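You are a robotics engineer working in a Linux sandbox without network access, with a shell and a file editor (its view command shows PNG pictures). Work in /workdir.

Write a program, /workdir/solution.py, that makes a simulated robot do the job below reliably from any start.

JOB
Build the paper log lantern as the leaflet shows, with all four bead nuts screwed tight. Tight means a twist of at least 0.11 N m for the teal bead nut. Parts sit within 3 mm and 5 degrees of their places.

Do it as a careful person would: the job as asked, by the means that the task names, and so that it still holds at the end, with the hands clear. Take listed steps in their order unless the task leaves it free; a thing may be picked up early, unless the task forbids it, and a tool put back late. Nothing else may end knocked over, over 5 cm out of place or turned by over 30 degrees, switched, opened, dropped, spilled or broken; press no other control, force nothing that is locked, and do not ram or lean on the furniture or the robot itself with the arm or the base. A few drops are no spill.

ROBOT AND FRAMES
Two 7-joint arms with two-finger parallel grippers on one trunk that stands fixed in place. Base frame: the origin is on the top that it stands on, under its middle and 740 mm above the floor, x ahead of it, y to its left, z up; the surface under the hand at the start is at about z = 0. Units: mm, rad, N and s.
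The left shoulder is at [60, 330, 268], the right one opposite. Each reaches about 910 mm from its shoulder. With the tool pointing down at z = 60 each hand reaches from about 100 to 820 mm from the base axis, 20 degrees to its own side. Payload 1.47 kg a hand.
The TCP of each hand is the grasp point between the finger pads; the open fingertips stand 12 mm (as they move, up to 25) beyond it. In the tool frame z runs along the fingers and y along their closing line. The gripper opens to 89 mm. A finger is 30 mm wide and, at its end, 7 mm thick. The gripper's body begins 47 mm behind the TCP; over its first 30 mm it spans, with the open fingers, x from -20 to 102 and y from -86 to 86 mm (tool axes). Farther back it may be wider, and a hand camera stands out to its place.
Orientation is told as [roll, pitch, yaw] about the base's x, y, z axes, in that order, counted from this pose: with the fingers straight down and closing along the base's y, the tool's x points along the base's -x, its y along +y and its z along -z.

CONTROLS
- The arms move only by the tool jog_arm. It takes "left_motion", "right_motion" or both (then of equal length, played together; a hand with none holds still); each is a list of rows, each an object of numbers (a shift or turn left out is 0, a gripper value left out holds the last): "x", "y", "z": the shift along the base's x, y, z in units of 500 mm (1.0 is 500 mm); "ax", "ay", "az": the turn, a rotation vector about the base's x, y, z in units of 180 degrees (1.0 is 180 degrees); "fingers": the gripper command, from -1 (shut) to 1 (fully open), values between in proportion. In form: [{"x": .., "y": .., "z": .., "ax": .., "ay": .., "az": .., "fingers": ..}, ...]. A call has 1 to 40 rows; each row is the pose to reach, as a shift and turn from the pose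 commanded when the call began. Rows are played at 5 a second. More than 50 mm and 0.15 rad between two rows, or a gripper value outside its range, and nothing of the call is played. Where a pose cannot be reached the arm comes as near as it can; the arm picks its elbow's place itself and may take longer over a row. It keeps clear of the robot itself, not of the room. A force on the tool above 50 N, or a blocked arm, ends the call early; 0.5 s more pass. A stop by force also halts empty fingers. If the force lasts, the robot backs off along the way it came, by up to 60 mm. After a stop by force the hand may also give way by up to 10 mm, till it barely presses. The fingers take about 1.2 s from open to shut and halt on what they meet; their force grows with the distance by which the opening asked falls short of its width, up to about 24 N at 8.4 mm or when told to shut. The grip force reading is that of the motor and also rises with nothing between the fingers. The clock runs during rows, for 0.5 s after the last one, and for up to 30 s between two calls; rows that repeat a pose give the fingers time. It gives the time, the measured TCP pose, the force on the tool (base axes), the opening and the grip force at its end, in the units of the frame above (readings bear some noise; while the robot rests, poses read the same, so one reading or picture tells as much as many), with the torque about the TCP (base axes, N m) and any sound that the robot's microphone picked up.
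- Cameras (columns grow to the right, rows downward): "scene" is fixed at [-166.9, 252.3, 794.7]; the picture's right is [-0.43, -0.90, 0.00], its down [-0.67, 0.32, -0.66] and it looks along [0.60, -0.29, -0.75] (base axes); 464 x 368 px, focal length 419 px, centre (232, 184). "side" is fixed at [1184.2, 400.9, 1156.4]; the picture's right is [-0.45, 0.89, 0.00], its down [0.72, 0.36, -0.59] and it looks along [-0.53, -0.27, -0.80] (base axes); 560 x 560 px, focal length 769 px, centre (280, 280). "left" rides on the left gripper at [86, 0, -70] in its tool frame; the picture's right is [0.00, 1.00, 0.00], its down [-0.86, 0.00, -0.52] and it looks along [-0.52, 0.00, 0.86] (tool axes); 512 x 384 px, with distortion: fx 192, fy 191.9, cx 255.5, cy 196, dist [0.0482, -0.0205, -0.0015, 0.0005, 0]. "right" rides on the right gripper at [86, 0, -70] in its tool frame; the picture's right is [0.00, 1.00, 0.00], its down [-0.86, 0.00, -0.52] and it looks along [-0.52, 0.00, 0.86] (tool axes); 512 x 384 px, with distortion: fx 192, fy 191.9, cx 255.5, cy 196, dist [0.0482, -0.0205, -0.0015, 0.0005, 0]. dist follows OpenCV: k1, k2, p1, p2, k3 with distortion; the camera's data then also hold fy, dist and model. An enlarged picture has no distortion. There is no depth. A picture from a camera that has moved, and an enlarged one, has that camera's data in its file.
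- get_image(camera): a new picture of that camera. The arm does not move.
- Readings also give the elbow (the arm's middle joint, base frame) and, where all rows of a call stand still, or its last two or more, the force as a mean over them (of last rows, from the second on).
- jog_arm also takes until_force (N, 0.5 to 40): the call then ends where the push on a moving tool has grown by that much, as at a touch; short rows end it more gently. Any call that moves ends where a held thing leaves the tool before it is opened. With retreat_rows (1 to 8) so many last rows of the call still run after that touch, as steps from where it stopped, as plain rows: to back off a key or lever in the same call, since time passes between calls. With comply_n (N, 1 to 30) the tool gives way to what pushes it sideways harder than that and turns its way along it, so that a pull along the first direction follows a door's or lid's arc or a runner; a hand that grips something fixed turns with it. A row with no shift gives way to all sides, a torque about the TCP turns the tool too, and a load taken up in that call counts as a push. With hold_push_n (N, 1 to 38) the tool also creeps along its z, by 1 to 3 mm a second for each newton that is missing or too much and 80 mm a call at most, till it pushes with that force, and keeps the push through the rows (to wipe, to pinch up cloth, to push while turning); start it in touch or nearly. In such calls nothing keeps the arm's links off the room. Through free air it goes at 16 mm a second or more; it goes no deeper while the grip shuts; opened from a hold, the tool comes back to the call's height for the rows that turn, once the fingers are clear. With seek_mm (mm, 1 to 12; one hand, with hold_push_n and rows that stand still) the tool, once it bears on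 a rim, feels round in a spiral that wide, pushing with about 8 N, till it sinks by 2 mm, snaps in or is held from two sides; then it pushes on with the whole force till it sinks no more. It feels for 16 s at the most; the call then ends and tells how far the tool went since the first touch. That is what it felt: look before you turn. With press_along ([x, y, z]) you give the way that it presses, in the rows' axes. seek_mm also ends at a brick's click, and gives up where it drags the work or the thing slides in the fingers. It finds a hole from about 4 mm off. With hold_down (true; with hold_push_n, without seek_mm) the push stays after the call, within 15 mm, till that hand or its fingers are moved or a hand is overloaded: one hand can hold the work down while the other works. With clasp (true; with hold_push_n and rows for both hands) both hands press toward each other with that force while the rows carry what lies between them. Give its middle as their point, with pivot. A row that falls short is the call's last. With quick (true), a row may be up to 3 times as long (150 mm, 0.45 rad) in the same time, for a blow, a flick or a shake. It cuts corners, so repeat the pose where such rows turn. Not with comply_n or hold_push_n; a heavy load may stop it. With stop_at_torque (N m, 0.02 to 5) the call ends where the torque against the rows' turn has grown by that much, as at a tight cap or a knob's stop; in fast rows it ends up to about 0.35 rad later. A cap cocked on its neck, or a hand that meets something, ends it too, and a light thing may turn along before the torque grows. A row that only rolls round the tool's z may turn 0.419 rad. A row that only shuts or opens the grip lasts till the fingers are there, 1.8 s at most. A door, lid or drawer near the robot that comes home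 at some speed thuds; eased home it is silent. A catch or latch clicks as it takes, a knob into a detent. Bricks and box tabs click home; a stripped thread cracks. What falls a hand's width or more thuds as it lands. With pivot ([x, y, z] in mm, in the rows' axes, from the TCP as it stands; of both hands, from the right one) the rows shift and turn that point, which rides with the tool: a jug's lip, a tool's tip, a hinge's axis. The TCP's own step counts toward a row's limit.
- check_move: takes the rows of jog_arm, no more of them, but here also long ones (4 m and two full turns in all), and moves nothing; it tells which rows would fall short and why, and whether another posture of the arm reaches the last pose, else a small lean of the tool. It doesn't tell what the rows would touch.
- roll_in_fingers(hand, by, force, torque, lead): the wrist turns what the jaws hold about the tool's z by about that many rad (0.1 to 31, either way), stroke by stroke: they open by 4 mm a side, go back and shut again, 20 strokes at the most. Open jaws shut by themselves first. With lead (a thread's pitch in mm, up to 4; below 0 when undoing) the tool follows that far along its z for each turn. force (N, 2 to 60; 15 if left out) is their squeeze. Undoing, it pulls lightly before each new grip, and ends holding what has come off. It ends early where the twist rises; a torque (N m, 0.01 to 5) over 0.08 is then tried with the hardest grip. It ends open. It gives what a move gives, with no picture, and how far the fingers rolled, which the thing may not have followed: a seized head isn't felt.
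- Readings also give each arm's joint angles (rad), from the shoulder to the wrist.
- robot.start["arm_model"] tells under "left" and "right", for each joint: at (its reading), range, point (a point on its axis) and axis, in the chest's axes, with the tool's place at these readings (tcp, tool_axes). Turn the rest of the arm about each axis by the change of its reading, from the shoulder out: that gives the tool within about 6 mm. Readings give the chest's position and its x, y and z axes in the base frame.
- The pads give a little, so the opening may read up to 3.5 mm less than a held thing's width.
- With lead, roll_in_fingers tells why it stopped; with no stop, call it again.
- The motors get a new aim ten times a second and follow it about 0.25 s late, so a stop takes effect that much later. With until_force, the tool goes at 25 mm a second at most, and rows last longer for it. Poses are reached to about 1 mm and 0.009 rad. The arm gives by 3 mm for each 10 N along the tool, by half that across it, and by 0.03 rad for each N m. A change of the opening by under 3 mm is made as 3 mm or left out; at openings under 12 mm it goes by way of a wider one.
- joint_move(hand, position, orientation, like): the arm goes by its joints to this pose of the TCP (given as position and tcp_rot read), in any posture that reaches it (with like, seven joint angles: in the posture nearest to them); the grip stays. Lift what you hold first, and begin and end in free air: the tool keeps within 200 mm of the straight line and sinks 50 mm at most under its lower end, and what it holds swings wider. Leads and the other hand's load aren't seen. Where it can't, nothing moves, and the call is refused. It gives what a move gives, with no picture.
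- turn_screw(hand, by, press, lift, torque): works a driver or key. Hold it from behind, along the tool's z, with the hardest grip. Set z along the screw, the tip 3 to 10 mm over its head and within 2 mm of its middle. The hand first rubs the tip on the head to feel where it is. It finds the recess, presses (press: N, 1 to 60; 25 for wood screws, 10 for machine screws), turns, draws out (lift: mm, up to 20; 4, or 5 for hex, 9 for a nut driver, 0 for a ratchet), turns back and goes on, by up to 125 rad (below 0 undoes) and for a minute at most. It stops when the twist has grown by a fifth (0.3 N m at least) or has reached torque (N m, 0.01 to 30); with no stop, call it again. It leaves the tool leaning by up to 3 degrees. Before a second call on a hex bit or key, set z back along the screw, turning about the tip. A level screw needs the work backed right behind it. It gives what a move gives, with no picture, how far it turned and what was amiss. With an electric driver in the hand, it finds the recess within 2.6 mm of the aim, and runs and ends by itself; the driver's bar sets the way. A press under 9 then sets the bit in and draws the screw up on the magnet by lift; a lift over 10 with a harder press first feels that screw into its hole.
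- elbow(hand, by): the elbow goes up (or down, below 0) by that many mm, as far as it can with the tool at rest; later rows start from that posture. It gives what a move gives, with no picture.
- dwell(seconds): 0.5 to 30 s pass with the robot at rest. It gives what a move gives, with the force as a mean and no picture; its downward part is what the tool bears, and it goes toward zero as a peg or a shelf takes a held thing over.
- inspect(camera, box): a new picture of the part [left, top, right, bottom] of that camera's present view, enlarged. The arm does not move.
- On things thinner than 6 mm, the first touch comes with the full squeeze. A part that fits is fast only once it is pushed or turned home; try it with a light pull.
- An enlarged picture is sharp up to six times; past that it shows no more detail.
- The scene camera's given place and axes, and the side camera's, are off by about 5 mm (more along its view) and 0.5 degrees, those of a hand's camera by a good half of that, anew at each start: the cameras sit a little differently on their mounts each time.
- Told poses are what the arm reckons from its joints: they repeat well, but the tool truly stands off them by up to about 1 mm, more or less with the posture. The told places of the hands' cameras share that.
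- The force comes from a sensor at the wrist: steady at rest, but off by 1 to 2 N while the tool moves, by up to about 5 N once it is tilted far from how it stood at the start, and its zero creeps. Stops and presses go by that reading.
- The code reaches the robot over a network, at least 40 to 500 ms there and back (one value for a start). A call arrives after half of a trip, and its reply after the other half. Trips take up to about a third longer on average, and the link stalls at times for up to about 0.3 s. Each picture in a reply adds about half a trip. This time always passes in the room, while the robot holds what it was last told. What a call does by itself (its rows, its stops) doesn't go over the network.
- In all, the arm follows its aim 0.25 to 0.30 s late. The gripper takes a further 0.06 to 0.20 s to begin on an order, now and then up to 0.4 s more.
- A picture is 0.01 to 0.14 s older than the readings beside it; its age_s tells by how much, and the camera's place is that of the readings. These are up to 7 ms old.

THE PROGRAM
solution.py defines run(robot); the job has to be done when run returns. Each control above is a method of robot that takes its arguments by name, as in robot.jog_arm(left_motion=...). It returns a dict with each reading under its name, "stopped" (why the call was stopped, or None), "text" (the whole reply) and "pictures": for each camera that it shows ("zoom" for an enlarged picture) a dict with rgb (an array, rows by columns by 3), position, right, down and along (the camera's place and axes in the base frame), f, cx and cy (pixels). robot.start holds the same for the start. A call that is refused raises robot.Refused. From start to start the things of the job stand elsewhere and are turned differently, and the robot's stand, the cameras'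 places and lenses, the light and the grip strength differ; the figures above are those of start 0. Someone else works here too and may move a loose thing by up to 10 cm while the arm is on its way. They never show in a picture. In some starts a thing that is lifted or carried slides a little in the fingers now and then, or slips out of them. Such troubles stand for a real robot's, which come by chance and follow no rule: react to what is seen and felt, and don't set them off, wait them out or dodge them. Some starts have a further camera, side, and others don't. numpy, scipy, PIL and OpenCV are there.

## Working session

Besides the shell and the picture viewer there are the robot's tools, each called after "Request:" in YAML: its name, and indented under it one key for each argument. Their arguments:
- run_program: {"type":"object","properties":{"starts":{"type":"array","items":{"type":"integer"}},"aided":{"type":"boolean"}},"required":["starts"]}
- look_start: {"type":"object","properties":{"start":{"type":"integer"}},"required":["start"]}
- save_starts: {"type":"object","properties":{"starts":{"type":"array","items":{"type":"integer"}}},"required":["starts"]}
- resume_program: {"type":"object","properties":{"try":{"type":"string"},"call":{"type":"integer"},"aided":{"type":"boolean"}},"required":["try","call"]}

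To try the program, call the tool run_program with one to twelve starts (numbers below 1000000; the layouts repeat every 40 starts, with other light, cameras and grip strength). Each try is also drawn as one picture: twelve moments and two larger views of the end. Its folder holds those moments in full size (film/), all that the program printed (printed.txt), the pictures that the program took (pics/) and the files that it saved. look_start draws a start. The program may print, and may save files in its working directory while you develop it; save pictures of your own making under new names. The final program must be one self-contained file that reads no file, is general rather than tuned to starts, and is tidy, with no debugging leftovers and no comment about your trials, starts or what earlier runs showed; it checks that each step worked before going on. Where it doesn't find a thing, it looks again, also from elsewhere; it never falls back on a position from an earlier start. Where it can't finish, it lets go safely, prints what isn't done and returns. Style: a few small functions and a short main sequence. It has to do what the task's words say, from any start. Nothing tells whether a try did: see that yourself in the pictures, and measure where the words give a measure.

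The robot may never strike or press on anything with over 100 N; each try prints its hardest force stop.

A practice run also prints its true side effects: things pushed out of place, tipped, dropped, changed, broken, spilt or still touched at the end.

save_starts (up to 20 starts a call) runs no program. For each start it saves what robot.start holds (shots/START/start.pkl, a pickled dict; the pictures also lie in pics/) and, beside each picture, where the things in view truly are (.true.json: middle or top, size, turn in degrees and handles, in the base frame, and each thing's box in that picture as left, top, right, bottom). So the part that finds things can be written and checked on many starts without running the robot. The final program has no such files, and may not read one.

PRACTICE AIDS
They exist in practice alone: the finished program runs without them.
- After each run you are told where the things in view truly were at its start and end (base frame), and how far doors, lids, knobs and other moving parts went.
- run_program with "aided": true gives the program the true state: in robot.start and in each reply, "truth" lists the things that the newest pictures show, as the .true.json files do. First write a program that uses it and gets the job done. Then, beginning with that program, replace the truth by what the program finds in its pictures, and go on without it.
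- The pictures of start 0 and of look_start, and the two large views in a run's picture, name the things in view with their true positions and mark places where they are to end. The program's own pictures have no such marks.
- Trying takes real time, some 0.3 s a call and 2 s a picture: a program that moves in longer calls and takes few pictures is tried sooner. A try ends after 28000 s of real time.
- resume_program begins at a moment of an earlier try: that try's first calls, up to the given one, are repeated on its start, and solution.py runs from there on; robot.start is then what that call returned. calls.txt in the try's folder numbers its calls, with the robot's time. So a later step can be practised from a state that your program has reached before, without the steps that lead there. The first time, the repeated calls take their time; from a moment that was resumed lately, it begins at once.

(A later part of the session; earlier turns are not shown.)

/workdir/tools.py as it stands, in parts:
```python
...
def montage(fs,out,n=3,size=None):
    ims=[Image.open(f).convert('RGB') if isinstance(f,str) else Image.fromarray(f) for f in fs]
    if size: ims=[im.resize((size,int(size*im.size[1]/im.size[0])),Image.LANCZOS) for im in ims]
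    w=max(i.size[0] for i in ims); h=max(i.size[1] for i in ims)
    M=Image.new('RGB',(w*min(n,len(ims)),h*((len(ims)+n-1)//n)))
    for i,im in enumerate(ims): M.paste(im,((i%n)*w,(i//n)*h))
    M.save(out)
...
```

View /tmp/last047.png

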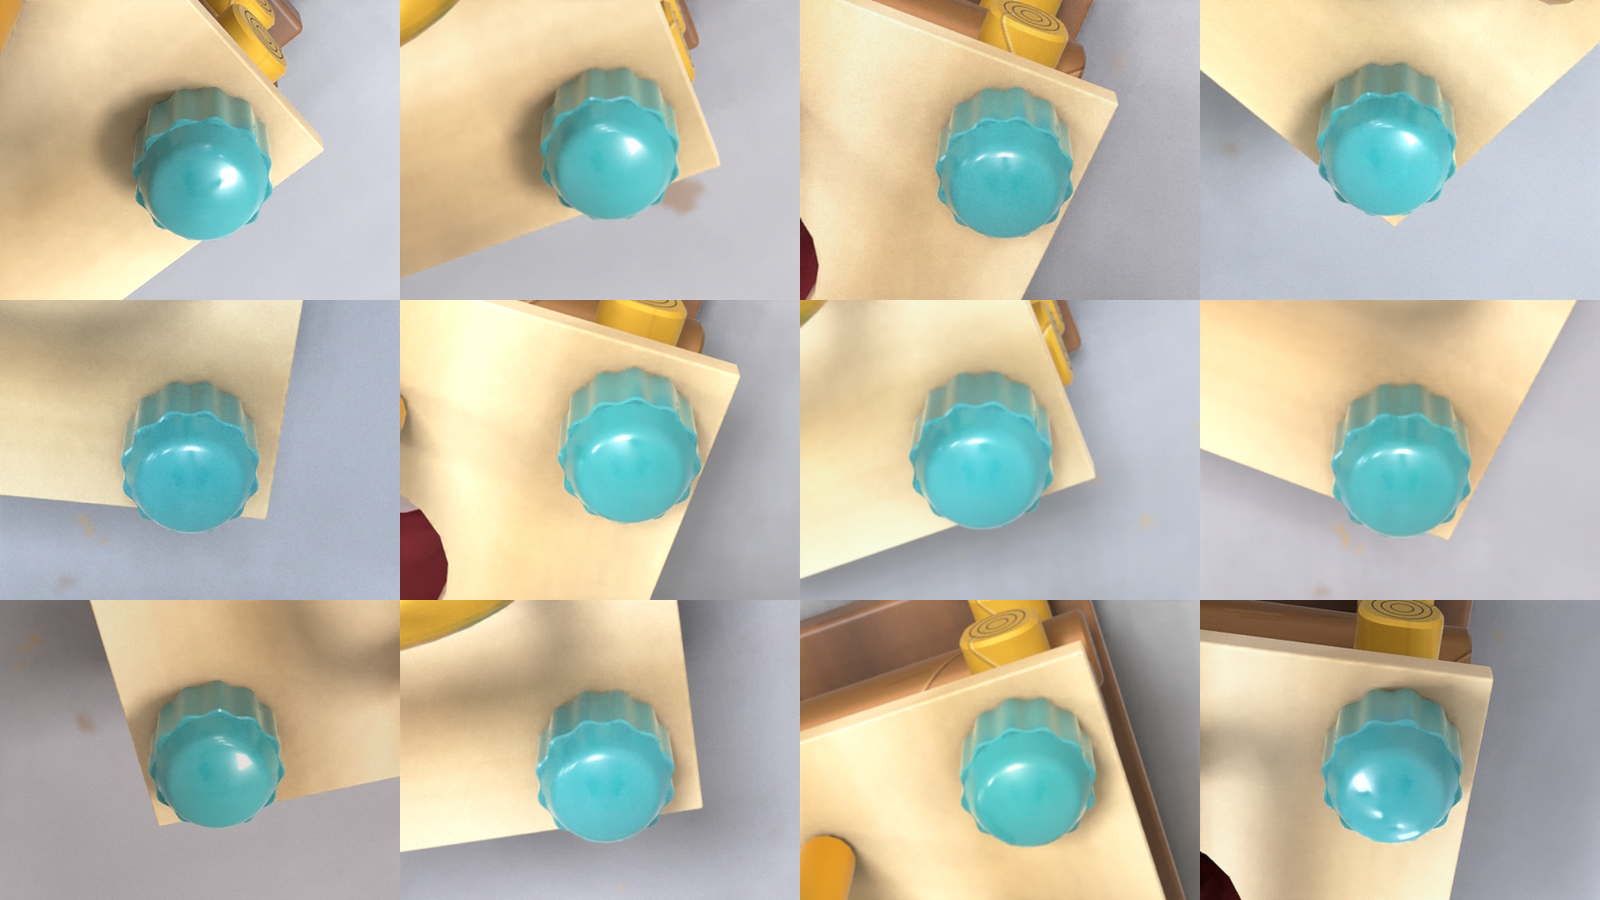

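View /workdir/runs/047_start212/film.png

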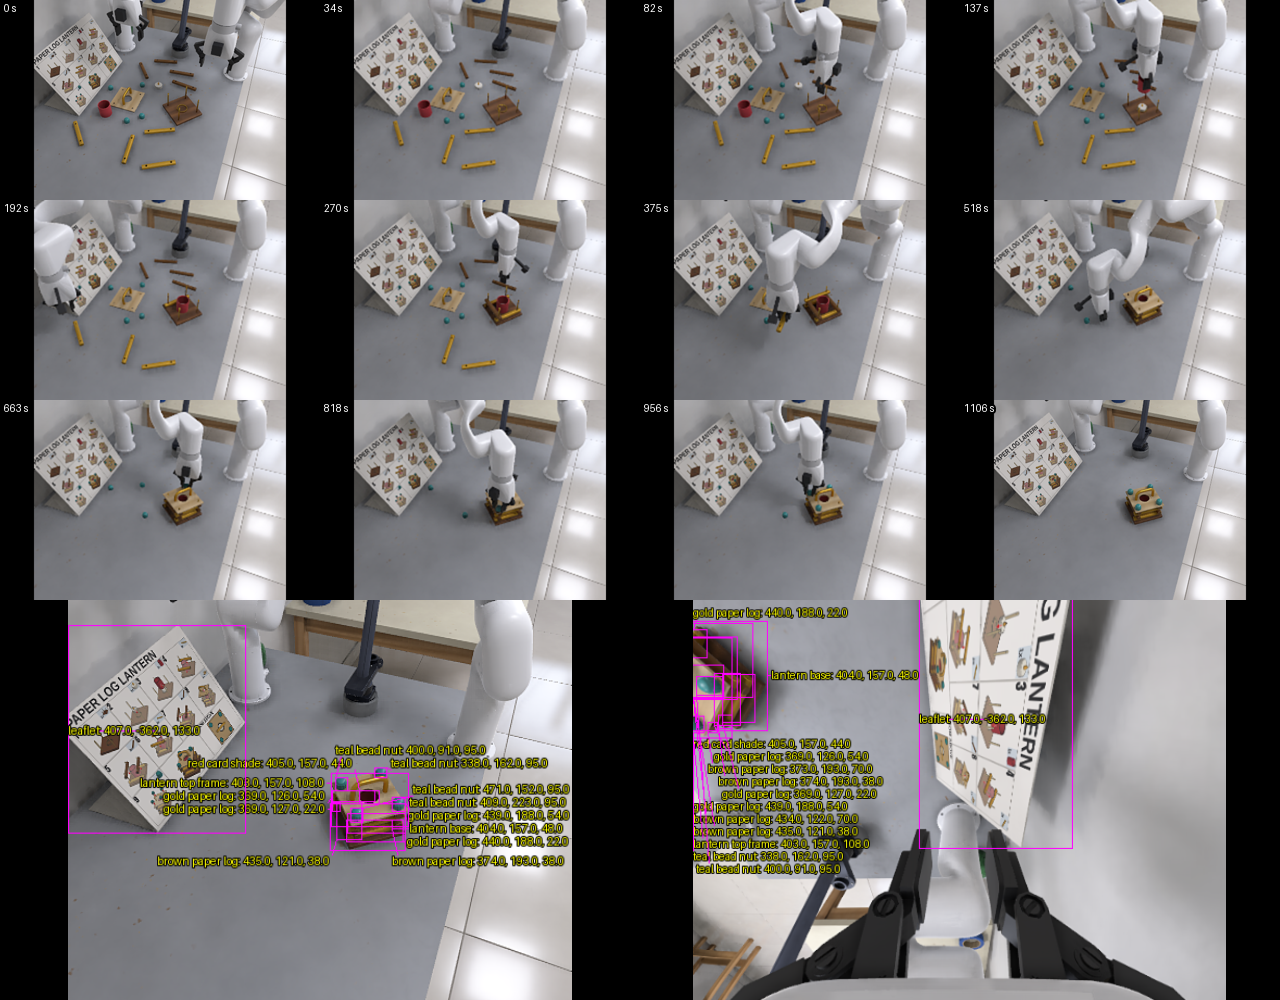

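```bash
cd /workdir && for k in 212 213 222; do echo == $k; ls runs/047_start$k/pics/*.png | xargs -n1 basename | tr '\n' ' ' | cut -c1-1500; echo; done; head -5 runs/047_start213/calls.txt | cut -c1-200
```

```text
== 212
000_left.png 000_right.png 000_scene.png 000_side.png 001_scene.png 002_right.png 003_left.png 004_side.png 014_scene.png 015_right.png 016_left.png 018_side.png 023_zoom.png 026_zoom.png 028_zoom.png 036_zoom.png 039_zoom.png 041_zoom.png 045_right.png 049_zoom.png 059_zoom.png 060_zoom.png 070_zoom.png 071_zoom.png 072_zoom.png 075_right.png 079_zoom.png 090_zoom.png 091_zoom.png 100_zoom.png 101_zoom.png 105_right.png 108_zoom.png 118_zoom.png 119_zoom.png 128_zoom.png 129_zoom.png 133_right.png 136_zoom.png 147_zoom.png 148_zoom.png 157_zoom.png 158_zoom.png 162_right.png 165_zoom.png 175_zoom.png 176_zoom.png 185_zoom.png 186_zoom.png 189_right.png 192_zoom.png 201_zoom.png 202_zoom.png 211_zoom.png 212_zoom.png 220_left.png 223_zoom.png 232_left.png 235_zoom.png 245_zoom.png 246_zoom.png 255_zoom.png 256_zoom.png 259_left.png 262_zoom.png 271_zoom.png 272_zoom.png 280_zoom.png 281_zoom.png 285_left.png 287_left.png 290_zoom.png 299_zoom.png 300_zoom.png 309_zoom.png 310_zoom.png 313_left.png 316_zoom.png 326_zoom.png 327_zoom.png 337_zoom.png 338_zoom.png 341_left.png 344_zoom.png 354_zoom.png 355_zoom.png 363_zoom.png 364_zoom.png 367_left.png 370_zoom.png 379_zoom.png 380_zoom.png 381_zoom.png 382_zoom.png 386_scene.png 387_right.png 388_left.png 389_side.png 392_right.png 395_zoom.png 403_zoom.png 404_zoom.png 483_zoom.png 484_zoom.png 487_right.png 490_zoom.png 499_zoom.png 500_zoom.png 574_zoom.png 575_zoom.png 578_right.png 581_zoom.png 589_zoom.png 590_zoom.png 6

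== 213
000_left.png 000_right.png 000_scene.png 000_side.png 001_scene.png 002_right.png 003_left.png 004_side.png 011_scene.png 012_right.png 013_left.png 015_side.png 020_left.png 023_left.png 026_zoom.png 028_zoom.png 031_zoom.png 038_zoom.png 040_zoom.png 043_zoom.png 046_right.png 050_zoom.png 061_zoom.png 062_zoom.png 072_zoom.png 073_zoom.png 074_zoom.png 082_left.png 085_zoom.png 096_zoom.png 097_zoom.png 106_zoom.png 107_zoom.png 111_left.png 114_zoom.png 125_zoom.png 126_zoom.png 135_zoom.png 136_zoom.png 139_left.png 142_zoom.png 150_zoom.png 151_zoom.png 161_zoom.png 162_zoom.png 165_left.png 168_zoom.png 175_left.png 179_zoom.png 180_zoom.png 185_scene.png 186_right.png 187_left.png 188_side.png 193_left.png 196_left.png 199_zoom.png 208_zoom.png 209_zoom.png 218_zoom.png 219_zoom.png 222_left.png 225_zoom.png 236_zoom.png 237_zoom.png 246_zoom.png 247_zoom.png 250_left.png 253_zoom.png 264_zoom.png 265_zoom.png 274_zoom.png 275_zoom.png 281_right.png 284_zoom.png 294_zoom.png 295_zoom.png 304_zoom.png 305_zoom.png 308_right.png 311_zoom.png 319_zoom.png 320_zoom.png 329_zoom.png 330_zoom.png 333_right.png 336_zoom.png 350_right.png 354_zoom.png 363_zoom.png 364_zoom.png 373_zoom.png 374_zoom.png 377_right.png 380_zoom.png 389_zoom.png 390_zoom.png 399_zoom.png 400_zoom.png 403_right.png 406_zoom.png 415_zoom.png 416_zoom.png 493_zoom.png 494_zoom.png 497_right.png 500_zoom.png 509_zoom.png 510_zoom.png 579_zoom.png 580_zoom.png 583_right.png 586_zoom.png 595_zoom.png 5

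== 222
000_left.png 000_right.png 000_scene.png 000_side.png 001_scene.png 002_right.png 003_left.png 004_side.png 011_scene.png 012_right.png 013_left.png 015_side.png 020_zoom.png 023_zoom.png 025_zoom.png 032_zoom.png 035_zoom.png 037_zoom.png 041_right.png 045_zoom.png 056_zoom.png 057_zoom.png 068_zoom.png 069_zoom.png 070_zoom.png 073_right.png 077_zoom.png 087_zoom.png 088_zoom.png 097_zoom.png 099_zoom.png 102_right.png 105_zoom.png 115_zoom.png 116_zoom.png 125_zoom.png 126_zoom.png 129_right.png 133_zoom.png 141_zoom.png 142_zoom.png 151_zoom.png 152_zoom.png 155_right.png 159_zoom.png 169_zoom.png 170_zoom.png 179_zoom.png 180_zoom.png 183_right.png 186_zoom.png 195_zoom.png 196_zoom.png 205_zoom.png 206_zoom.png 213_left.png 216_zoom.png 226_zoom.png 227_zoom.png 235_zoom.png 236_zoom.png 240_left.png 243_zoom.png 257_left.png 261_zoom.png 269_zoom.png 270_zoom.png 279_zoom.png 280_zoom.png 283_left.png 286_zoom.png 295_zoom.png 296_zoom.png 304_zoom.png 305_zoom.png 314_right.png 316_right.png 319_zoom.png 339_right.png 342_zoom.png 351_zoom.png 352_zoom.png 361_zoom.png 362_zoom.png 365_right.png 368_zoom.png 376_zoom.png 377_zoom.png 386_zoom.png 387_zoom.png 390_right.png 393_zoom.png 402_zoom.png 403_zoom.png 479_zoom.png 480_zoom.png 484_right.png 487_zoom.png 493_zoom.png 494_zoom.png 569_zoom.png 570_zoom.png 576_left.png 579_zoom.png 587_zoom.png 588_zoom.png 655_zoom.png 656_zoom.png 659_left.png 662_zoom.png 676_left.png 679_zoom.png 686_zoom.png 687_zoom.png 

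1 0.1 s get_image
2 0.2 s get_image
3 0.3 s get_image
4 0.4 s get_image
5 14.1 s joint_move
```

```bash
cd /workdir && python3 -c "
from tools import *
import glob
for k in (212,213,222):
    z=sorted(glob.glob(f'runs/047_start{k}/pics/*_zoom.png'))
    print(len(z))
    montage(z[:40],f'/tmp/z{k}.png',8,200)
"
```

```text
88
87
85
```

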